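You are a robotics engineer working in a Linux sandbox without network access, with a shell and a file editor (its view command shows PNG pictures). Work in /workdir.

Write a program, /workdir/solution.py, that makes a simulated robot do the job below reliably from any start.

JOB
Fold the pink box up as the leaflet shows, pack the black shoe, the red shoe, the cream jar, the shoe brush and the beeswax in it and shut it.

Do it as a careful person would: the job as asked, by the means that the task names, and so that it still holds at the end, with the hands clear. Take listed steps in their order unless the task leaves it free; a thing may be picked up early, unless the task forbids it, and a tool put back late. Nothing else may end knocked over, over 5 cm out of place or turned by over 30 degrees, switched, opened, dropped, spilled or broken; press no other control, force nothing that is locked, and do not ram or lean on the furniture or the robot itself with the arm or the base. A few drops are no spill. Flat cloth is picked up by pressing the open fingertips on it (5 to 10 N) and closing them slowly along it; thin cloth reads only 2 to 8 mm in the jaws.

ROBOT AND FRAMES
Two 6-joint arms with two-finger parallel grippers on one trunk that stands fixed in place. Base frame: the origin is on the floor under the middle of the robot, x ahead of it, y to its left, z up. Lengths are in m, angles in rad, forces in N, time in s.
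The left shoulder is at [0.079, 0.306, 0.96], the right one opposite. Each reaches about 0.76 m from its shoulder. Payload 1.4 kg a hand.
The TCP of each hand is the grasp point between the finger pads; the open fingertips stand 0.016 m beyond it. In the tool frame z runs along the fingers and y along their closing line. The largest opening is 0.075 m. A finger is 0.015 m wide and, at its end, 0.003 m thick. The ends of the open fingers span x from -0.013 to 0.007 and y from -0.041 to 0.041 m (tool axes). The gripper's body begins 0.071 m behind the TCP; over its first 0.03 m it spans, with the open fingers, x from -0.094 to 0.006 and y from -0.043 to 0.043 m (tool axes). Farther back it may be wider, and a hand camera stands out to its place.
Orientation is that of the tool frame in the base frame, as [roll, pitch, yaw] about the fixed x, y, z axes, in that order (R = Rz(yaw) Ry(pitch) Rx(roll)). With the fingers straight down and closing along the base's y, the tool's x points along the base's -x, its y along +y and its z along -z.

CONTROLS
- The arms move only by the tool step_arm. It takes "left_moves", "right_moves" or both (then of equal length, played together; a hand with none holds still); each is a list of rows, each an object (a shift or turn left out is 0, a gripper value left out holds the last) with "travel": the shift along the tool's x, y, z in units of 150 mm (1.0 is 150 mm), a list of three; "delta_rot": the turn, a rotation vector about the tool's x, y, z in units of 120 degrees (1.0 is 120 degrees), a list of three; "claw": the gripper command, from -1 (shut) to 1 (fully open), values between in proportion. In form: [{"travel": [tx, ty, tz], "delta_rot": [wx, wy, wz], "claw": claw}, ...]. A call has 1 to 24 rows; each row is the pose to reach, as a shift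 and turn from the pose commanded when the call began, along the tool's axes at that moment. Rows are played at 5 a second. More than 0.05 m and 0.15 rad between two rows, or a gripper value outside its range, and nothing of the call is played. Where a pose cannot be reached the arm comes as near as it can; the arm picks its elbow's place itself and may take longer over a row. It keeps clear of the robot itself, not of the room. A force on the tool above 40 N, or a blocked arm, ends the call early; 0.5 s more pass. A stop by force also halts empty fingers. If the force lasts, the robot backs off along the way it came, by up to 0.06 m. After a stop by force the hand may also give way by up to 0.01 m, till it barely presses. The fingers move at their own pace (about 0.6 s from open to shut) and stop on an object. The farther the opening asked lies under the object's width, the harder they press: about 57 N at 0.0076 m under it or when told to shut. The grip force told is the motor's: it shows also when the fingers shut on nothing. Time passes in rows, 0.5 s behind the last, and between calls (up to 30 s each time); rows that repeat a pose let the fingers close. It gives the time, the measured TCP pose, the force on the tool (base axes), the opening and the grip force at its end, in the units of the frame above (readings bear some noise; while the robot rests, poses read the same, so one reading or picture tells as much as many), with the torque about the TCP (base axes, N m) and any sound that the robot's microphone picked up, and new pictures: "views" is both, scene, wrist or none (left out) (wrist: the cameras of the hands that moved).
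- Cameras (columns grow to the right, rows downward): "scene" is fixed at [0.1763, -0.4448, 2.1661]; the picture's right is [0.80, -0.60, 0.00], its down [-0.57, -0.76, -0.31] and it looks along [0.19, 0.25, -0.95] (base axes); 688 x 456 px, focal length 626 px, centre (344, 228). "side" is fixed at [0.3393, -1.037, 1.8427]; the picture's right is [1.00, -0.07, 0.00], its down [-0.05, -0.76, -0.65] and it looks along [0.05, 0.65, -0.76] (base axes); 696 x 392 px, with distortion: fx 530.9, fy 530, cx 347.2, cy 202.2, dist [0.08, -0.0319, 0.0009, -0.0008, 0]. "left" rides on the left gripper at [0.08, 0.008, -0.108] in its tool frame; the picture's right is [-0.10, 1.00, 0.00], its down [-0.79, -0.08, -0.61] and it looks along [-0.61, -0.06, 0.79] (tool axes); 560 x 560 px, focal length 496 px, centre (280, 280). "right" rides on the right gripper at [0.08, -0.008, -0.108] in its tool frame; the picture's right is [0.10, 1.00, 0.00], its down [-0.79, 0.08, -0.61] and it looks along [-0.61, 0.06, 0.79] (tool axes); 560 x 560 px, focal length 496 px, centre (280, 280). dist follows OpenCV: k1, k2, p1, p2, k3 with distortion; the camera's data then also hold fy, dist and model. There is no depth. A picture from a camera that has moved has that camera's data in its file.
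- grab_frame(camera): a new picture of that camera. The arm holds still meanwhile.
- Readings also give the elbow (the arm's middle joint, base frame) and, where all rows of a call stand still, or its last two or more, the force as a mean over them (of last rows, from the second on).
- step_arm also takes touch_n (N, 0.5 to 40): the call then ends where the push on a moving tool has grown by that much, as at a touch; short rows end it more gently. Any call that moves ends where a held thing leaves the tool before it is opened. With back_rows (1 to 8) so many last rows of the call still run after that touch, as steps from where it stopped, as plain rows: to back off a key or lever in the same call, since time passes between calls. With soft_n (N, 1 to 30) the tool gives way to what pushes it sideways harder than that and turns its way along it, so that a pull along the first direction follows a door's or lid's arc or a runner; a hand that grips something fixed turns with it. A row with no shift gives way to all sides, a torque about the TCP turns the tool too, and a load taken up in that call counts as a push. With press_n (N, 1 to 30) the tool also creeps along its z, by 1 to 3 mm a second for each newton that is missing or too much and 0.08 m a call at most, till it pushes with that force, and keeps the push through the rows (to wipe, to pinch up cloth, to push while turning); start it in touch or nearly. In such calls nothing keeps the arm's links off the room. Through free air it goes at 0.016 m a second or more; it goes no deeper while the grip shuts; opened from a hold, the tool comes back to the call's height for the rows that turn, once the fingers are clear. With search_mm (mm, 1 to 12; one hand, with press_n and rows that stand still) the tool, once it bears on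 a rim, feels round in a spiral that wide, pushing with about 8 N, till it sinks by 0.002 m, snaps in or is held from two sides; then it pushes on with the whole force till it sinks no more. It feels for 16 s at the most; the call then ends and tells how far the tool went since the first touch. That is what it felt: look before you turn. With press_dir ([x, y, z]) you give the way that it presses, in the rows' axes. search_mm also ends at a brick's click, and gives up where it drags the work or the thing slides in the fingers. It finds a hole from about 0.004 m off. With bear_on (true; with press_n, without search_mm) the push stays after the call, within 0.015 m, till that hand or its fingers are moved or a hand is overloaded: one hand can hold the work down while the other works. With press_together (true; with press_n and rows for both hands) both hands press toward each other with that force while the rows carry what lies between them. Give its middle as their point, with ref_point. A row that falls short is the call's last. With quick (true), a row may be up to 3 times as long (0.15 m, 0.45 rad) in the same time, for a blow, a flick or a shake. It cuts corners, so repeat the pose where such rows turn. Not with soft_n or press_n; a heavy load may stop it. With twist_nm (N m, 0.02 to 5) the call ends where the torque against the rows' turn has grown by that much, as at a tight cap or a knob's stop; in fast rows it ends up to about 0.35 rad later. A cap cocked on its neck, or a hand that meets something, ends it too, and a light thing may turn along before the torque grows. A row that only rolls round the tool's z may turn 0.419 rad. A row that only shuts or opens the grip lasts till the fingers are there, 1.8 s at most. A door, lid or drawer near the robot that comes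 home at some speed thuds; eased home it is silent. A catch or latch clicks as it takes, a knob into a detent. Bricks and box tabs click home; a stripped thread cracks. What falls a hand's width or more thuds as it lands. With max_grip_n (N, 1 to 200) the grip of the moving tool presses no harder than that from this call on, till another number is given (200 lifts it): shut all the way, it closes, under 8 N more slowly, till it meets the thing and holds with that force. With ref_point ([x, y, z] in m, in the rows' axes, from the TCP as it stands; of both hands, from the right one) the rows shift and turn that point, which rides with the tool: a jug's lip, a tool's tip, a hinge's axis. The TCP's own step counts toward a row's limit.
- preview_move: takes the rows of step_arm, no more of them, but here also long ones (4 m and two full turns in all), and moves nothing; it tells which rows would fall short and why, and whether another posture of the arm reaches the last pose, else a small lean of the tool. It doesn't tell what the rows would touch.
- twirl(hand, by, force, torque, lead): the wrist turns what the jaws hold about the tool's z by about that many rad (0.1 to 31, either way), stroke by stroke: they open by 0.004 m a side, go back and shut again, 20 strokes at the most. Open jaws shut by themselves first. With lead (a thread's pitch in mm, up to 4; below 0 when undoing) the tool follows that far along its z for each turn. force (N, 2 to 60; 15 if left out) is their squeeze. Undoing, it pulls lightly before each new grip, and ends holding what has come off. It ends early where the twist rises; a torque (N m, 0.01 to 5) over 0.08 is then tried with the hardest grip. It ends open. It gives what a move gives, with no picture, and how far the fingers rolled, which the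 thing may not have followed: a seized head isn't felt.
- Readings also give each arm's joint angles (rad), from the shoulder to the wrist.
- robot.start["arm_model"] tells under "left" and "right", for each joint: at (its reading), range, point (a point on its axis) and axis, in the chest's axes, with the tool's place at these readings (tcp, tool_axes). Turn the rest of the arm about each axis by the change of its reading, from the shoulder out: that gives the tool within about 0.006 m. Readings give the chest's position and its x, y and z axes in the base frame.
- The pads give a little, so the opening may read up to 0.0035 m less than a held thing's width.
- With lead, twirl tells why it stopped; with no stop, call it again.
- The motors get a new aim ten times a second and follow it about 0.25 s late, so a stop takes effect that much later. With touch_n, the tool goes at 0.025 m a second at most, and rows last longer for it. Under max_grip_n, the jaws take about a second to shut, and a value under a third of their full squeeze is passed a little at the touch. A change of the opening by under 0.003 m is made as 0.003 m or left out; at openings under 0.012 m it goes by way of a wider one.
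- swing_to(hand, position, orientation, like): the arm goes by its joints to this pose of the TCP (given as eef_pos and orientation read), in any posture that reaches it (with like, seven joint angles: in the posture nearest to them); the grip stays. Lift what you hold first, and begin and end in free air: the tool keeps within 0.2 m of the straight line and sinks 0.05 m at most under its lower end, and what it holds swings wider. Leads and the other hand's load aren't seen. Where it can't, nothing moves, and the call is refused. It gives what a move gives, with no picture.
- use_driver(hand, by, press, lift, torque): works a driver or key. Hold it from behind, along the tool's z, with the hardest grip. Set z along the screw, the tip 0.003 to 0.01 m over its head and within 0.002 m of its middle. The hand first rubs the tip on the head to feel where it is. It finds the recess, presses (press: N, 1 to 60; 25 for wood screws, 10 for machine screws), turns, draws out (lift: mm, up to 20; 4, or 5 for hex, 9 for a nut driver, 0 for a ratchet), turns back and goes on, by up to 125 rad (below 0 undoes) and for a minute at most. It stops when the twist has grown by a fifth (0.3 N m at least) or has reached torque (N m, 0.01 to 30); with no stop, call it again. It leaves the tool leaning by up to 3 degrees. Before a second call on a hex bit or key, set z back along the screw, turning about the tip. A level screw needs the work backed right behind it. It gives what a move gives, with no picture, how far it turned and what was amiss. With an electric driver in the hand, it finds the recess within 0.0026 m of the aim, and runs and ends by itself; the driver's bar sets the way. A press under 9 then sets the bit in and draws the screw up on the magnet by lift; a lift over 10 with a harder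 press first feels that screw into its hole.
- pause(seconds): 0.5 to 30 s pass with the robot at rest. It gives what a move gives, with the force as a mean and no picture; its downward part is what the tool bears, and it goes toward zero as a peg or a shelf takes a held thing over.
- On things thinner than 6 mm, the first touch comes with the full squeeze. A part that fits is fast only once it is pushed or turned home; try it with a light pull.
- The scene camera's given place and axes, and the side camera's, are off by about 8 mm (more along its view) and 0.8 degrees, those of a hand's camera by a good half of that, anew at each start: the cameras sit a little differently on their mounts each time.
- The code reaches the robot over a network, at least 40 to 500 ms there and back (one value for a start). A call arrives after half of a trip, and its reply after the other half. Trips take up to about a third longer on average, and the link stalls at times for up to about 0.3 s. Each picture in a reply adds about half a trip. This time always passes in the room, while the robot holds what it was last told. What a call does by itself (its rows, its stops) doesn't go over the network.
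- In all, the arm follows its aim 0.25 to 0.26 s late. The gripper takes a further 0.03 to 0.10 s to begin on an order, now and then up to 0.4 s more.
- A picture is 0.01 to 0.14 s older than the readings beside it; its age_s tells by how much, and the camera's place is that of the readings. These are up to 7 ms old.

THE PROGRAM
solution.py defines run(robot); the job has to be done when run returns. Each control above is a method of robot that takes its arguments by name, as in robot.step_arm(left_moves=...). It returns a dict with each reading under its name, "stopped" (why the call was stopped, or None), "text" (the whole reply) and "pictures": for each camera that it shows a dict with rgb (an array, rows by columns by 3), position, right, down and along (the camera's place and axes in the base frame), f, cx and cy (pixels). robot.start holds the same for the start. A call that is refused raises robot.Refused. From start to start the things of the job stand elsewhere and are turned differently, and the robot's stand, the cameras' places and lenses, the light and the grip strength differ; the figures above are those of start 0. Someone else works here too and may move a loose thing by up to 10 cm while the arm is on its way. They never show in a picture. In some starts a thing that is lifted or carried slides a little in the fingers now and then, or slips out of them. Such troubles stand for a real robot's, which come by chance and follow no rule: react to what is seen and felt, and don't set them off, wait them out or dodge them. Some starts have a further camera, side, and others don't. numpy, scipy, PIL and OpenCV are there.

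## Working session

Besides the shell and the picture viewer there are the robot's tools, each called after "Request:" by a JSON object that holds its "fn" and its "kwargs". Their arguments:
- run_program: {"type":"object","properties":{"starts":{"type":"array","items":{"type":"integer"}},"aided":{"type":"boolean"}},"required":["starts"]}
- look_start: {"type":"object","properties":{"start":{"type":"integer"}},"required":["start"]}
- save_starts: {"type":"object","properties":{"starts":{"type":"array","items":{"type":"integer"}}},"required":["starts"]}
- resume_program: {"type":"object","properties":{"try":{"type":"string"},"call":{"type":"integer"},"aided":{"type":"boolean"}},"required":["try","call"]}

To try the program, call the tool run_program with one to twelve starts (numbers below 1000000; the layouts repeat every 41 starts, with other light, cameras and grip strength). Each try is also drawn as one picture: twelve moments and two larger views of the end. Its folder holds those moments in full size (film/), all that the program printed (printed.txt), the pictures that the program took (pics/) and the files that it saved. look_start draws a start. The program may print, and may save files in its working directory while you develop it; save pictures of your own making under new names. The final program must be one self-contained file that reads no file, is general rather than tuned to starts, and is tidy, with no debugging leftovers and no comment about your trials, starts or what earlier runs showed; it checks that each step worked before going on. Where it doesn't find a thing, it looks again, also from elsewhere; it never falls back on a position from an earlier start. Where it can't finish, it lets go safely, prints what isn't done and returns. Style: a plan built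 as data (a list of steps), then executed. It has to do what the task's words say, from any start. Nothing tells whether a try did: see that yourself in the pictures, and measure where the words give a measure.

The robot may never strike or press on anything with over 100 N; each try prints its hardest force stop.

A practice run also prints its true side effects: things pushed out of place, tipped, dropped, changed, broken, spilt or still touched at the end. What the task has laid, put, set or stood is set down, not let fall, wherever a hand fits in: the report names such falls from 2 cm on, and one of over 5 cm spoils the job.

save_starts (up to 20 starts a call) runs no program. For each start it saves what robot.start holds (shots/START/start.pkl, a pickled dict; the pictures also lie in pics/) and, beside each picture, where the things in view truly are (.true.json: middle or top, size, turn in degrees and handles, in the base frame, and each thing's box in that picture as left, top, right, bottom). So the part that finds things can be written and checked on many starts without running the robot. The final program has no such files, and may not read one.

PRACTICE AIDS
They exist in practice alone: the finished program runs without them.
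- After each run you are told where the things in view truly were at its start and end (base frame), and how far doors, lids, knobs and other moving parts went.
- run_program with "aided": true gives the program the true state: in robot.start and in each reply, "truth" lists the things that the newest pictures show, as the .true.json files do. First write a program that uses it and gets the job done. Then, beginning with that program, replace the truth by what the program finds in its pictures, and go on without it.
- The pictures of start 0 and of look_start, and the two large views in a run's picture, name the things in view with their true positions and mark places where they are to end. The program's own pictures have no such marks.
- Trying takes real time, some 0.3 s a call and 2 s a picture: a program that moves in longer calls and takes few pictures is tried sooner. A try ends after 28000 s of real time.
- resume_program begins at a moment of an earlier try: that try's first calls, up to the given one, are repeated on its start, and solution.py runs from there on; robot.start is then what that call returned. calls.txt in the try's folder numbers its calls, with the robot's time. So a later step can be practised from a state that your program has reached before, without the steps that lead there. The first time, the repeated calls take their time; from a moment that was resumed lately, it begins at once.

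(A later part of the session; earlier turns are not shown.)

```bash
cd /workdir; cat tk2.py; ls runs | tail -30
```

```text
import sys,re,glob
for run in sys.argv[1:]:
  for d in sorted(glob.glob(f'runs/{run}_start*' if ':' not in run else 'runs/%s_start%s'%tuple(run.split(':')))):
    L=open(d+'/log.txt').read().split('\n'); n=0; out=[]
    for i,l in enumerate(L):
        if 'lid felt' in l:
            n+=1
            if n==1:
                m=re.search(r'float64\(([-\d.]+)\), np.float64\(([-\d.]+)\)\) (.*)',l); b=re.search(r'BW(\d+) LID(\d+)',m[3])
                do=[x for x in L[:i] if x.startswith('== DO lid score')][-1]
                head='%s felt %.1f r%.0f seen %s %s'%(d[5:],float(m[1]),float(m[2]),180-int(b[1])-int(b[2]),do[do.index('Shoehorn')+9:])
        if n==1 and "('A'," in l:
            m=re.search(r"\('A', (\d+), '([-\d.]+) ([-\d.]+)'\).*P \[\s*([-\d.]+)\s+([-\d.]+)\s+([-\d.]+)\s*\]",l); B=L[i+1]
            b=re.search(r"tip \[\s*([-\d.]+)\s+([-\d.]+)\s*\] P \[\s*([-\d.]+)\s+([-\d.]+)\s+([-\d.]+)",B)
            g=lambda k: int((re.search(k+r'(-?\d+)',B) or [0,-99])[1])
            out.append((float(b[1]),'[%.0f/%d D%.1f x%.0f z%.0f p%.1f B%d F%d]'%(int(m[1])+float(m[2]),180-g('BW')-g('LID'),-float(m[6]),float(b[1]),float(b[2]),-float(b[3]),g('BW'),g('FLAP'))))
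        if n==1 and "('out'" in l: res=re.search(r"'out', ([\w.]+)",l)[1]
    if n:
        out=[o for i,(x,o) in enumerate(out) if not (x>30 and out[i+1][0]>30)]
        print(head,res,'tries',n,'\n   ',' '.join(out))
108_start142
108_start143
108_start146
108_start185
108_start201
109_start205
109_start216
109_start217
109_start221
109_start225
109_start226
109_start228
109_start229
109_start230
109_start231
109_start233
109_start242
110_start25
111_start264
111_start269
111_start271
111_start275
111_start276
111_start277
111_start278
111_start279
111_start281
111_start282
111_start285
111_start286
```

```bash
cd /workdir && python3 tk2.py 111 109 108 2>&1 | cut -c1-1100
```

```text
111_start264 felt 27.4 r43 seen 28 r{sense1, along0, pitch-20} False tries 1 
    [25/25 D4.3 x54 z50 p0.0 B91 F67] [25/24 D4.5 x2 z54 p-0.3 B91 F67] [25/25 D6.2 x-3 z52 p2.2 B91 F75] [25/25 D7.8 x-9 z48 p3.0 B91 F87] [26/25 D8.8 x-9 z48 p3.0 B91 F87] [26/25 D9.8 x-9 z48 p2.9 B91 F87] [26/25 D11.0 x-9 z48 p2.9 B91 F87] [26/25 D12.3 x-9 z48 p2.9 B91 F87] [25/23 D14.3 x-13 z43 p3.1 B91 F96] [26/23 D16.0 x-13 z42 p3.0 B91 F97] [25/23 D17.7 x-13 z42 p3.0 B91 F97] [26/23 D19.5 x-13 z42 p3.0 B91 F97] [26/23 D19.6 x-12 z42 p3.0 B91 F97] [23/20 D20.5 x-13 z35 p3.1 B91 F99] [23/20 D20.4 x-13 z35 p3.1 B91 F99] [23/20 D20.4 x-13 z35 p3.1 B91 F100] [23/20 D20.3 x-13 z35 p3.1 B91 F100] [23/20 D20.2 x-13 z35 p3.1 B91 F100]
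111_start269 felt 27.0 r43 seen 27 r{sense1, along0, pitch-20} True tries 1 
    [25/25 D6.2 x53 z50 p-0.1 B91 F66] [22/22 D5.0 x3 z56 p0.2 B90 F66] [22/21 D6.2 x-3 z52 p1.9 B90 F75] [22/21 D7.7 x-9 z49 p2.6 B90 F88] [22/22 D9.3 x-15 z47 p3.0 B90 F98] [20/19 D11.0 x-16 z41 p3.0 B90 F101] [17/16 D12.9 x-15 z34 p2.5 B91 F103] [18/16 D14.8 x-15 z34 p2.4 B91 F103] [18/16 D16.7 x-15 z34 p2.4 B91 F103] [19/16 D19.0 x-15 z34 p2.5 B91 F103] [7/5 D15.5 x-15 z34 p2.4 B88 F102] [7/5 D17.4 x-14 z34 p2.1 B88 F101]
111_start271 felt 21.6 r42 seen 21 l{sense-1, along0, pitch-30} True tries 1 
    [24/24 D1.0 x54 z51 p-0.1 B91 F67] [23/24 D0.9 x2 z53 p-0.1 B91 F67] [23/24 D2.0 x-3 z51 p1.9 B91 F74] [24/25 D3.6 x-8 z49 p3.1 B91 F84] [24/25 D5.4 x-14 z47 p3.6 B91 F95] [24/25 D6.7 x-14 z47 p3.5 B91 F96] [24/25 D7.7 x-14 z47 p3.5 B91 F96] [24/25 D8.9 x-14 z47 p3.5 B91 F96] [24/25 D10.4 x-14 z47 p3.5 B91 F97] [20/20 D11.2 x-14 z34 p2.8 B91 F100] [19/19 D14.2 x-14 z32 p2.8 B91 F102] [20/19 D16.7 x-14 z32 p2.8 B91 F102] [19/19 D18.9 x-14 z32 p2.9 B91 F102] [13/13 D17.3 x-14 z31 p2.8 B91 F106] [13/13 D19.2 x-13 z31 p2.4 B91 F106] [13/13 D19.1 x-13 z31 p2.4 B91 F106] [13/13 D19.1 x-13 z31 p2.4 B91 F106] [13/13 D19.0 x-13 z31 p2.4 B91 F106] [13/13 D19.0 x-12 z31 p2.4 B91 F106]
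111_start275 felt 27.6 r42 seen 27 l{sense-1, along0, pitch-20} True tries 1 
    [24/24 D4.3 x53 z49 p0.0 B91 F67] [23/22 D4.2 x3 z55 p0.2 B91 F68] [23/22 D5.3 x-2 z51 p2.3 B91 F78] [23/22 D6.4 x-10 z48 p2.7 B91 F93] [24/22 D7.9 x-16 z46 p3.1 B91 F103] [24/22 D9.0 x-15 z46 p3.0 B91 F104] [24/22 D10.2 x-16 z46 p3.0 B91 F104] [24/22 D11.4 x-16 z46 p3.0 B91 F104] [24/22 D12.8 x-16 z46 p3.0 B91 F104] [20/18 D14.1 x-15 z37 p2.8 B91 F105] [18/15 D16.0 x-14 z31 p2.7 B91 F105] [15/13 D16.5 x-14 z31 p2.7 B91 F106] [14/11 D18.3 x-13 z32 p2.3 B91 F107] [14/10 D20.2 x-13 z31 p2.3 B91 F107] [14/10 D20.1 x-13 z31 p2.3 B91 F107] [14/10 D20.1 x-13 z31 p2.3 B91 F107] [14/10 D20.1 x-13 z31 p2.3 B91 F107]
111_start276 felt 27.6 r44 seen 28 l{sense-1, along0, pitch-20} True tries 1 
    [24/23 D3.2 x53 z49 p-0.1 B91 F67] [23/23 D2.5 x3 z56 p0.4 B91 F67] [22/23 D3.4 x-2 z52 p2.1 B91 F78] [23/23 D4.8 x-9 z48 p2.8 B91 F92] [24/23 D6.7 x-15 z46 p3.0 B91 F103] [24/23 D7.8 x-15 z46 p3.0 B91 F103] [24/23 D9.1 x-15 z46 p3.0 B91 F103] [24/23 D10.2 x-15 z46 p2.9 B91 F103] [24/23 D11.6 x-15 z45 p3.0 B91 F103] [20/18 D13.0 x-15 z35 p2.5 B91 F105] [17/15 D14.7 x-14 z30 p2.3 B91 F105] [16/14 D15.8 x-14 z30 p2.4 B91 F106] [15/12 D18.4 x-13 z29 p1.8 B91 F107] [15/12 D20.7 x-13 z29 p1.9 B91 F107] [14/12 D20.6 x-13 z29 p1.9 B91 F107] [14/12 D20.5 x-13 z29 p1.9 B91 F107] [14/12 D20.5 x-12 z29 p1.9 B91 F107]
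111_start277 felt 29.9 r44 seen 30 r{sense1, along0, pitch0} False tries 2 
    [25/25 D4.6 x55 z47 p0.5 B91 F67] [24/24 D4.8 x3 z58 p0.3 B91 F68] [24/24 D6.1 x-4 z52 p1.1 B91 F84] [24/25 D7.3 x-9 z51 p2.8 B91 F94] [24/25 D9.0 x-14 z48 p2.7 B91 F103] [24/25 D10.4 x-14 z48 p2.7 B91 F104] [25/25 D12.0 x-14 z48 p2.7 B91 F104] [25/25 D13.7 x-14 z48 p2.7 B91 F104] [25/25 D15.4 x-14 z48 p2.7 B91 F104] [22/21 D17.5 x-14 z40 p2.4 B91 F105] [22/21 D19.5 x-14 z40 p2.5 B91 F105] [22/21 D21.1 x-14 z40 p2.6 B91 F105] [22/21 D21.1 x-14 z39 p2.5 B91 F105] [22/21 D21.0 x-13 z40 p2.5 B91 F105]
111_start278 felt 24.6 r42 seen 25 l{sense-1, along0, pitch-10} False tries 1 
    [25/24 D3.2 x54 z48 p0.1 B91 F68] [24/24 D3.6 x1 z54 p-0.4 B91 F68] [25/24 D5.1 x-3 z52 p2.1 B91 F77] [25/25 D6.7 x-8 z50 p3.2 B91 F86] [26/25 D7.7 x-8 z49 p3.2 B91 F87] [26/25 D8.9 x-8 z49 p3.2 B91 F87] [26/25 D10.0 x-8 z49 p3.1 B91 F87] [26/25 D11.1 x-8 z49 p3.1 B91 F87] [26/23 D13.7 x-14 z44 p3.0 B91 F98] [26/23 D15.7 x-14 z44 p3.0 B91 F98] [26/23 D17.5 x-13 z44 p3.1 B91 F98] [26/23 D19.5 x-13 z44 p3.1 B91 F98] [26/23 D20.3 x-13 z44 p3.2 B91 F98] [22/19 D19.6 x-13 z33 p2.6 B91 F101] [22/19 D19.6 x-13 z34 p2.6 B91 F101] [21/19 D19.5 x-13 z33 p2.6 B91 F101] [21/19 D19.4 x-13 z33 p2.5 B91 F102] [21/18 D19.4 x-13 z33 p2.6 B91 F102]
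111_start279 felt 26.3 r45 seen 26 r{sense1, along0, pitch0} False tries 2 
    [25/25 D4.5 x53 z46 p0.0 B91 F67] [24/25 D4.6 x4 z57 p0.5 B91 F67] [24/26 D6.0 x-2 z54 p2.6 B90 F79] [25/25 D7.4 x-7 z50 p3.3 B91 F91] [25/25 D9.7 x-13 z48 p3.2 B91 F101] [25/25 D11.3 x-13 z48 p3.1 B91 F102] [26/25 D13.1 x-13 z48 p3.1 B91 F102] [26/25 D14.9 x-13 z48 p3.1 B91 F102] [26/25 D16.6 x-13 z48 p3.0 B91 F102] [22/21 D18.5 x-12 z38 p2.5 B91 F103] [22/20 D20.3 x-12 z38 p2.6 B91 F103] [22/20 D20.1 x-12 z38 p2.6 B91 F103] [22/20 D20.2 x-12 z38 p2.6 B91 F103] [22/20 D20.1 x-12 z38 p2.6 B91 F103]
111_start281 felt 28.1 r43 seen 28 l{sense-1, along0, pitch-10} True tries 1 
    [25/24 D4.9 x52 z49 p0.1 B91 F68] [23/23 D4.6 x2 z57 p0.0 B91 F68] [24/24 D6.6 x-3 z55 p2.5 B90 F78] [25/24 D8.3 x-11 z51 p3.1 B90 F92] [25/24 D10.6 x-16 z48 p3.1 B90 F104] [25/23 D12.5 x-16 z48 p3.1 B91 F104] [26/23 D14.4 x-16 z48 p3.1 B91 F104] [26/23 D16.5 x-16 z48 p3.1 B91 F104] [26/23 D18.2 x-16 z48 p3.1 B91 F104] [20/16 D18.3 x-16 z33 p1.9 B91 F106] [13/11 D17.2 x-15 z29 p2.2 B91 F108] [13/10 D19.5 x-14 z30 p1.8 B91 F108] [13/10 D19.5 x-14 z30 p1.8 B91 F108] [13/10 D19.4 x-14 z30 p1.8 B91 F108] [13/10 D19.4 x-14 z30 p1.8 B91 F108] [13/10 D19.2 x-14 z30 p1.8 B91 F108]
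111_start282 felt 27.0 r43 seen 27 l{sense-1, along0, pitch-20} True tries 1 
    [24/24 D4.2 x53 z51 p0.1 B91 F68] [24/23 D4.0 x4 z56 p0.3 B91 F68] [24/23 D5.2 x-3 z53 p1.9 B91 F77] [24/24 D6.6 x-8 z51 p3.1 B91 F88] [25/24 D8.6 x-15 z48 p3.2 B91 F100] [25/24 D10.2 x-15 z47 p3.2 B91 F101] [25/24 D11.6 x-15 z47 p3.1 B91 F101] [25/24 D13.4 x-15 z47 p3.1 B91 F101] [26/24 D15.2 x-15 z47 p3.1 B91 F101] [21/19 D16.5 x-15 z36 p2.6 B91 F103] [20/18 D17.7 x-14 z36 p2.6 B91 F103] [14/12 D18.0 x-15 z30 p2.4 B91 F107] [14/11 D20.1 x-14 z30 p1.8 B91 F107] [14/11 D20.1 x-14 z30 p1.8 B91 F107] [14/11 D20.0 x-14 z30 p1.8 B91 F107] [14/11 D20.0 x-14 z30 p1.9 B91 F107] [14/11 D20.0 x-14 z30 p1.9 B91 F107]
111_start285 felt 26.4 r43 seen 27 l{sense-1, along0, pitch-20} True tries 1 
    [24/25 D3.8 x53 z50 p0.1 B91 F68] [24/24 D4.1 x2 z55 p-0.3 B91 F68] [24/24 D5.4 x-2 z54 p2.7 B91 F75] [24/25 D6.7 x-9 z49 p3.0 B91 F90] [25/25 D9.1 x-16 z47 p3.0 B91 F102] [25/25 D11.0 x-16 z47 p3.0 B91 F102] [26/25 D12.9 x-16 z47 p3.0 B91 F102] [26/25 D14.8 x-16 z46 p3.0 B91 F102] [26/24 D16.7 x-15 z46 p3.0 B91 F102] [21/19 D17.8 x-15 z33 p2.1 B91 F105] [20/19 D19.0 x-15 z33 p2.3 B91 F105] [15/13 D19.0 x-14 z28 p2.3 B91 F106] [16/13 D21.4 x-14 z28 p1.7 B91 F106] [16/13 D21.3 x-14 z28 p1.7 B91 F106] [16/13 D21.2 x-14 z28 p1.7 B91 F106] [16/13 D21.3 x-14 z28 p1.7 B91 F106] [16/13 D21.2 x-14 z28 p1.7 B91 F106]
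111_start286 felt 27.5 r46 seen 27 r{sense1, along0, pitch-30} False tries 1 
    [25/25 D4.0 x54 z51 p0.0 B91 F67] [23/23 D3.5 x3 z52 p-0.1 B91 F68] [23/23 D5.0 x-3 z50 p2.1 B91 F80] [24/24 D6.5 x-10 z46 p2.9 B91 F94] [24/24 D8.6 x-16 z44 p3.1 B91 F104] [24/24 D9.8 x-16 z44 p3.1 B91 F105] [25/24 D11.3 x-16 z44 p3.1 B91 F105] [25/24 D12.9 x-16 z44 p3.1 B91 F105] [25/24 D14.7 x-16 z44 p3.1 B91 F106] [21/18 D16.0 x-15 z33 p2.7 B91 F106] [20/18 D17.3 x-15 z32 p2.8 B91 F106] [18/15 D19.4 x-13 z29 p2.8 B91 F105] [18/15 D20.4 x-13 z30 p2.8 B91 F105] [18/15 D20.4 x-13 z30 p2.8 B91 F105] [18/15 D20.4 x-13 z30 p2.8 B91 F105] [18/15 D20.4 x-13 z30 p2.8 B91 F105]
109_start205 felt 28.3 r47 seen 28 l{sense-1, along0, pitch-30} False tries 4 
    [25/31 D7.1 x53 z50 p-0.2 B91 F67] [23/29 D6.6 x7 z55 p0.6 B91 F70] [24/30 D8.4 x2 z52 p2.8 B91 F82] [24/30 D9.7 x-8 z49 p3.1 B91 F100] [25/29 D12.1 x-13 z48 p3.5 B91 F110] [25/29 D13.8 x-13 z48 p3.5 B91 F110] [25/29 D15.1 x-13 z48 p3.4 B91 F111] [25/29 D16.8 x-13 z47 p3.4 B91 F111] [25/29 D18.6 x-13 z47 p3.4 B91 F111] [21/23 D20.2 x-8 z36 p3.6 B91 F107] [21/23 D20.9 x-8 z36 p3.6 B91 F107] [21/23 D20.9 x-8 z36 p3.6 B91 F107] [21/23 D20.9 x-8 z35 p3.6 B91 F107] [21/23 D20.8 x-8 z35 p3.6 B91 F107]
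109_start216 felt 27.5 r42 seen 27 l{sense-1, along0, pitch-30} False tries 4 
    [24/23 D4.3 x53 z51 p-0.1 B91 F68] [24/23 D4.6 x2 z54 p0.2 B91 F68] [24/24 D6.2 x-3 z51 p2.1 B91 F79] [25/24 D7.7 x-8 z49 p3.5 B91 F88] [26/24 D10.3 x-15 z46 p3.5 B91 F102] [26/25 D12.3 x-16 z46 p3.4 B91 F103] [26/24 D14.4 x-16 z46 p3.5 B91 F103] [26/24 D16.3 x-15 z44 p3.4 B91 F104] [26/23 D18.3 x-15 z44 p3.4 B91 F104] [18/15 D18.2 x-14 z31 p3.4 B91 F105] [18/14 D20.2 x-14 z31 p3.4 B91 F106] [18/14 D20.3 x-13 z30 p3.4 B91 F106] [18/14 D20.3 x-13 z30 p3.4 B91 F106] [18/14 D20.3 x-13 z30 p3.4 B91 F106] [17/14 D20.2 x-13 z30 p3.4 B91 F106]
109_start217 felt 23.9 r45 seen 24 l{sense-1, along0, pitch0} True tries 1 
    [24/23 D2.6 x53 z45 p-0.4 B91 F68] [24/23 D3.0 x2 z57 p-0.2 B91 F70] [24/24 D4.0 x-4 z54 p2.1 B91 F82] [24/24 D5.4 x-10 z52 p2.5 B91 F96] [24/24 D7.1 x-15 z50 p2.9 B91 F104] [24/24 D8.4 x-15 z50 p2.9 B91 F105] [24/24 D9.6 x-15 z50 p2.9 B91 F105] [24/24 D10.9 x-15 z50 p2.9 B91 F105] [24/24 D12.3 x-15 z49 p2.9 B91 F105] [21/20 D13.8 x-15 z41 p2.2 B91 F107] [21/20 D15.3 x-15 z41 p2.3 B91 F107] [20/19 D16.2 x-14 z40 p2.3 B91 F106] [8/8 D13.3 x-11 z34 p2.8 B91 F106] [8/7 D15.2 x-10 z35 p2.5 B91 F106]
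109_start221 felt 27.5 r44 seen 28 r{sense1, along0, pitch-10} True tries 1 
    [25/25 D5.0 x53 z49 p-0.0 B91 F66] [23/23 D4.1 x2 z56 p-0.0 B91 F67] [24/23 D5.7 x-2 z54 p2.6 B91 F75] [24/24 D7.3 x-9 z50 p3.0 B91 F90] [24/23 D9.5 x-14 z48 p3.4 B91 F99] [24/23 D10.9 x-14 z47 p3.4 B91 F99] [25/23 D12.4 x-14 z47 p3.4 B91 F99] [25/23 D13.9 x-14 z47 p3.4 B91 F99] [25/23 D15.8 x-14 z47 p3.4 B91 F99] [20/18 D16.2 x-14 z35 p2.6 B91 F102] [10/9 D13.8 x-14 z33 p2.8 B90 F107] [8/7 D15.3 x-13 z32 p2.1 B90 F106]
109_start225 felt 26.1 r42 seen 26 l{sense-1, along0, pitch-30} True tries 1 
    [24/24 D4.2 x53 z50 p0.2 B91 F67] [23/23 D4.1 x3 z57 p0.4 B91 F68] [23/24 D5.1 x-4 z55 p2.2 B90 F80] [24/24 D6.4 x-10 z52 p3.1 B91 F92] [24/24 D8.1 x-14 z50 p3.7 B91 F100] [24/24 D9.3 x-14 z50 p3.6 B91 F100] [24/24 D10.5 x-14 z50 p3.6 B91 F100] [25/24 D12.0 x-14 z50 p3.7 B91 F100] [25/24 D13.6 x-14 z50 p3.6 B91 F100] [20/19 D14.8 x-16 z39 p2.8 B91 F105] [16/15 D16.0 x-14 z32 p2.7 B91 F105] [15/13 D18.7 x-14 z31 p2.1 B91 F106] [15/13 D20.3 x-14 z31 p2.1 B91 F106] [15/13 D20.2 x-14 z31 p2.1 B91 F106] [15/13 D20.1 x-13 z31 p2.2 B91 F106] [15/13 D20.0 x-13 z31 p2.2 B91 F106]
109_start229 felt 27.6 r44 seen 28 r{sense1, along0, pitch0} True tries 1 
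    [25/25 D4.4 x54 z46 p-0.1 B91 F67] [24/23 D4.5 x3 z57 p0.3 B91 F67] [24/24 D5.8 x-3 z54 p2.4 B90 F79] [24/25 D6.7 x-9 z51 p2.6 B90 F92] [24/24 D8.3 x-13 z49 p3.4 B91 F100] [24/24 D9.5 x-13 z49 p3.3 B91 F100] [24/24 D10.8 x-13 z49 p3.3 B91 F100] [24/24 D12.1 x-13 z49 p3.3 B91 F100] [24/24 D13.5 x-13 z49 p3.3 B91 F100] [20/20 D14.9 x-14 z40 p1.9 B91 F103] [17/17 D16.6 x-12 z35 p2.0 B91 F102] [18/17 D18.4 x-12 z35 p2.0 B91 F102] [7/7 D15.3 x-12 z35 p2.0 B90 F106] [7/7 D17.1 x-11 z34 p1.3 B90 F106]
109_start233 felt 25.1 r43 seen 25 l{sense-1, along0, pitch-10} True tries 1 
    [23/22 D3.8 x52 z49 p0.0 B91 F67] [23/22 D3.7 x3 z58 p0.3 B91 F68] [23/23 D5.0 x-4 z54 p2.5 B91 F80] [23/23 D6.2 x-10 z52 p3.3 B91 F92] [24/24 D8.1 x-17 z48 p3.0 B90 F105] [24/23 D9.2 x-17 z48 p3.0 B91 F105] [24/23 D10.3 x-17 z48 p3.0 B91 F105] [24/23 D11.5 x-17 z48 p3.0 B91 F105] [24/23 D13.0 x-17 z48 p3.0 B91 F105] [20/18 D13.7 x-16 z38 p2.4 B91 F107] [16/13 D14.9 x-14 z31 p2.3 B91 F106] [12/9 D15.7 x-14 z31 p1.9 B91 F107] [12/9 D16.7 x-14 z30 p1.9 B91 F107] [12/9 D17.8 x-14 z30 p1.9 B91 F107] [12/9 D18.7 x-13 z30 p2.0 B91 F107] [12/9 D18.7 x-13 z30 p2.0 B91 F107]
108_start127 felt 20.5 r41 seen 19 l{sense-1, along0, pitch-10} True tries 1 
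    [24/23 D0.6 x52 z58 p-0.1 B91 F66] [24/24 D0.9 x4 z63 p-0.1 B91 F67] [24/24 D2.3 x-5 z57 p2.1 B91 F84] [24/24 D3.2 x-12 z53 p2.8 B91 F100] [23/24 D4.0 x-18 z50 p2.8 B90 F111] [20/21 D4.9 x-19 z43 p2.7 B90 F113] [17/17 D6.3 x-17 z36 p2.4 B91 F112] [16/15 D8.6 x-13 z32 p2.2 B91 F105] [16/15 D11.0 x-13 z32 p2.3 B91 F105] [16/15 D13.3 x-12 z32 p2.4 B91 F105] [14/12 D14.3 x-12 z32 p2.4 B91 F106] [8/7 D12.4 x-12 z32 p2.4 B90 F106]
108_start128 felt 24.4 r44 seen 24 l{sense-1, along0, pitch-20} True tries 1 
    [24/23 D3.8 x53 z58 p0.0 B91 F68] [24/22 D4.3 x4 z61 p-0.2 B91 F69] [23/22 D5.5 x-3 z57 p2.5 B91 F83] [23/22 D6.0 x-13 z50 p2.2 B90 F101] [23/22 D6.7 x-17 z50 p2.8 B90 F109] [19/18 D7.1 x-17 z41 p2.7 B90 F111] [16/14 D8.0 x-16 z34 p2.5 B91 F110] [15/13 D10.2 x-13 z32 p2.2 B91 F106] [16/13 D12.4 x-13 z32 p2.2 B91 F106] [15/13 D14.4 x-13 z32 p2.2 B91 F106] [11/9 D13.9 x-12 z32 p2.2 B90 F107]
108_start132 felt 23.0 r44 seen 22 r{sense1, along0, pitch-20} True tries 1 
    [23/21 D2.7 x52 z60 p0.1 B91 F68] [23/22 D3.1 x5 z65 p0.7 B90 F68] [23/21 D4.1 x-4 z59 p2.3 B91 F86] [22/21 D4.0 x-12 z53 p2.6 B90 F102] [22/21 D4.4 x-17 z51 p3.1 B90 F110] [18/17 D4.7 x-17 z44 p3.1 B90 F112] [16/14 D5.6 x-16 z38 p2.8 B91 F111] [14/12 D7.4 x-13 z35 p2.3 B91 F106] [14/12 D8.9 x-13 z35 p2.3 B91 F106] [14/12 D10.3 x-13 z34 p2.3 B91 F106] [14/12 D11.9 x-13 z34 p2.3 B91 F106] [10/8 D11.2 x-13 z34 p2.3 B90 F107]
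108_start135 felt 22.4 r45 seen 21 r{sense1, along0, pitch-20} False tries 4 
    [23/21 D2.9 x53 z59 p0.1 B91 F68] [23/21 D3.2 x2 z67 p0.2 B91 F69] [20/20 D2.6 x-6 z62 p2.4 B90 F82] [20/20 D1.5 x-6 z62 p2.4 B90 F82] [20/19 D0.4 x-6 z62 p2.4 B90 F82] [22/20 D-0.1 x-9 z63 p1.8 B87 F82] [22/19 D-0.3 x-15 z60 p2.7 B86 F92] [22/19 D0.5 x-20 z57 p3.1 B85 F100] [21/17 D1.4 x-22 z52 p2.8 B85 F96]
108_start137 felt 24.9 r42 seen 22 l{sense-1, along0, pitch-20} True tries 1 
    [24/20 D3.8 x52 z59 p-0.2 B91 F67] [24/20 D4.0 x3 z66 p0.1 B91 F67] [20/16 D3.3 x-6 z61 p2.1 B89 F81] [20/16 D2.0 x-7 z61 p2.0 B88 F81] [19/16 D0.4 x-7 z61 p1.9 B88 F81] [24/19 D-0.5 x-8 z62 p1.7 B85 F81] [23/18 D0.3 x-16 z60 p2.7 B85 F88] [23/17 D1.3 x-20 z57 p3.2 B85 F94] [19/14 D1.7 x-20 z50 p3.0 B85 F94] [17/11 D3.2 x-20 z44 p2.6 B86 F93] [14/9 D4.6 x-18 z42 p2.0 B86 F90] [14/8 D6.1 x-18 z42 p2.0 B86 F90] [10/6 D5.6 x-19 z42 p1.9 B86 F90]
108_start139 felt 25.6 r42 seen 23 r{sense1, along0, pitch-10} False tries 4 
    [23/20 D4.4 x52 z58 p-0.1 B91 F68] [22/19 D4.3 x3 z64 p-0.1 B91 F68] [20/17 D4.1 x-6 z59 p1.8 B90 F80] [19/17 D2.4 x-6 z59 p1.8 B90 F80] [19/17 D1.2 x-6 z59 p1.8 B90 F80] [21/18 D-0.1 x-8 z59 p1.4 B87 F80] [25/18 D-0.7 x-9 z60 p1.2 B86 F80] [24/17 D1.1 x-20 z58 p1.3 B85 F81] [22/15 D1.5 x-24 z56 p2.0 B85 F84]
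108_start140 felt 23.8 r44 seen 24 l{sense-1, along0, pitch0} True tries 1 
    [24/24 D3.7 x54 z55 p0.1 B91 F68] [23/24 D3.8 x4 z67 p0.7 B90 F68] [23/24 D4.8 x-4 z60 p2.7 B90 F86] [23/24 D5.2 x-13 z56 p3.0 B90 F102] [22/23 D5.7 x-17 z54 p3.6 B90 F111] [19/19 D6.6 x-18 z46 p3.1 B90 F112] [16/16 D7.1 x-16 z39 p2.7 B90 F111] [14/14 D9.1 x-12 z36 p2.5 B91 F104] [14/14 D10.8 x-12 z36 p2.5 B91 F104] [14/14 D12.4 x-12 z36 p2.4 B91 F104] [14/14 D14.0 x-12 z36 p2.5 B91 F104] [14/13 D15.7 x-12 z36 p2.5 B91 F104]
108_start142 felt 23.3 r43 seen 21 l{sense-1, along0, pitch-30} True tries 1 
    [23/21 D3.4 x54 z60 p0.3 B91 F66] [22/20 D3.2 x6 z62 p0.6 B91 F66] [22/21 D4.2 x-6 z54 p1.4 B90 F90] [22/21 D4.4 x-13 z52 p2.6 B90 F101] [22/20 D4.5 x-17 z50 p3.2 B91 F109] [19/17 D5.2 x-17 z44 p3.3 B91 F110] [16/14 D6.0 x-16 z37 p3.2 B91 F109] [14/12 D7.7 x-14 z34 p2.5 B91 F106] [14/12 D9.5 x-14 z34 p2.4 B91 F106] [15/12 D11.5 x-14 z34 p2.4 B91 F106] [14/12 D12.8 x-14 z33 p2.3 B91 F106] [14/11 D14.4 x-14 z33 p2.3 B91 F106]
108_start185 felt 24.0 r47 seen 22 l{sense-1, along0, pitch-10} True tries 1 
    [23/20 D2.9 x52 z58 p0.0 B91 F69] [22/19 D2.8 x1 z65 p-0.1 B91 F69] [21/18 D2.5 x-7 z60 p1.9 B90 F85] [20/18 D1.6 x-7 z60 p1.9 B90 F85] [21/18 D0.5 x-7 z60 p1.8 B90 F85] [22/19 D-0.2 x-7 z60 p1.8 B89 F85] [22/19 D-0.4 x-14 z58 p3.0 B87 F95] [22/18 D-0.0 x-20 z56 p3.1 B85 F99] [19/15 D-0.6 x-21 z49 p2.7 B85 F97] [16/12 D0.4 x-20 z43 p2.4 B86 F94] [13/9 D0.9 x-19 z41 p1.6 B86 F91] [12/9 D1.3 x-19 z41 p1.6 B86 F90] [12/9 D2.2 x-19 z41 p1.6 B86 F90] [11/8 D2.0 x-19 z41 p1.6 B86 F90]
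108_start201 felt 24.5 r45 seen 23 r{sense1, along0, pitch0} True tries 1 
    [24/23 D3.5 x53 z56 p0.4 B91 F67] [24/24 D4.0 x5 z67 p1.1 B90 F69] [23/24 D5.2 x-4 z59 p2.0 B90 F89] [22/22 D5.2 x-11 z53 p2.2 B90 F102] [21/22 D5.3 x-16 z52 p3.2 B90 F112] [18/17 D5.3 x-16 z45 p3.2 B91 F113] [16/15 D6.6 x-15 z40 p2.7 B91 F112] [14/13 D8.2 x-10 z36 p2.7 B91 F104] [14/13 D9.9 x-10 z36 p2.7 B91 F104] [15/13 D11.7 x-10 z36 p2.7 B91 F104] [14/13 D13.2 x-10 z36 p2.8 B91 F105] [9/8 D12.1 x-10 z36 p2.7 B90 F106]
```

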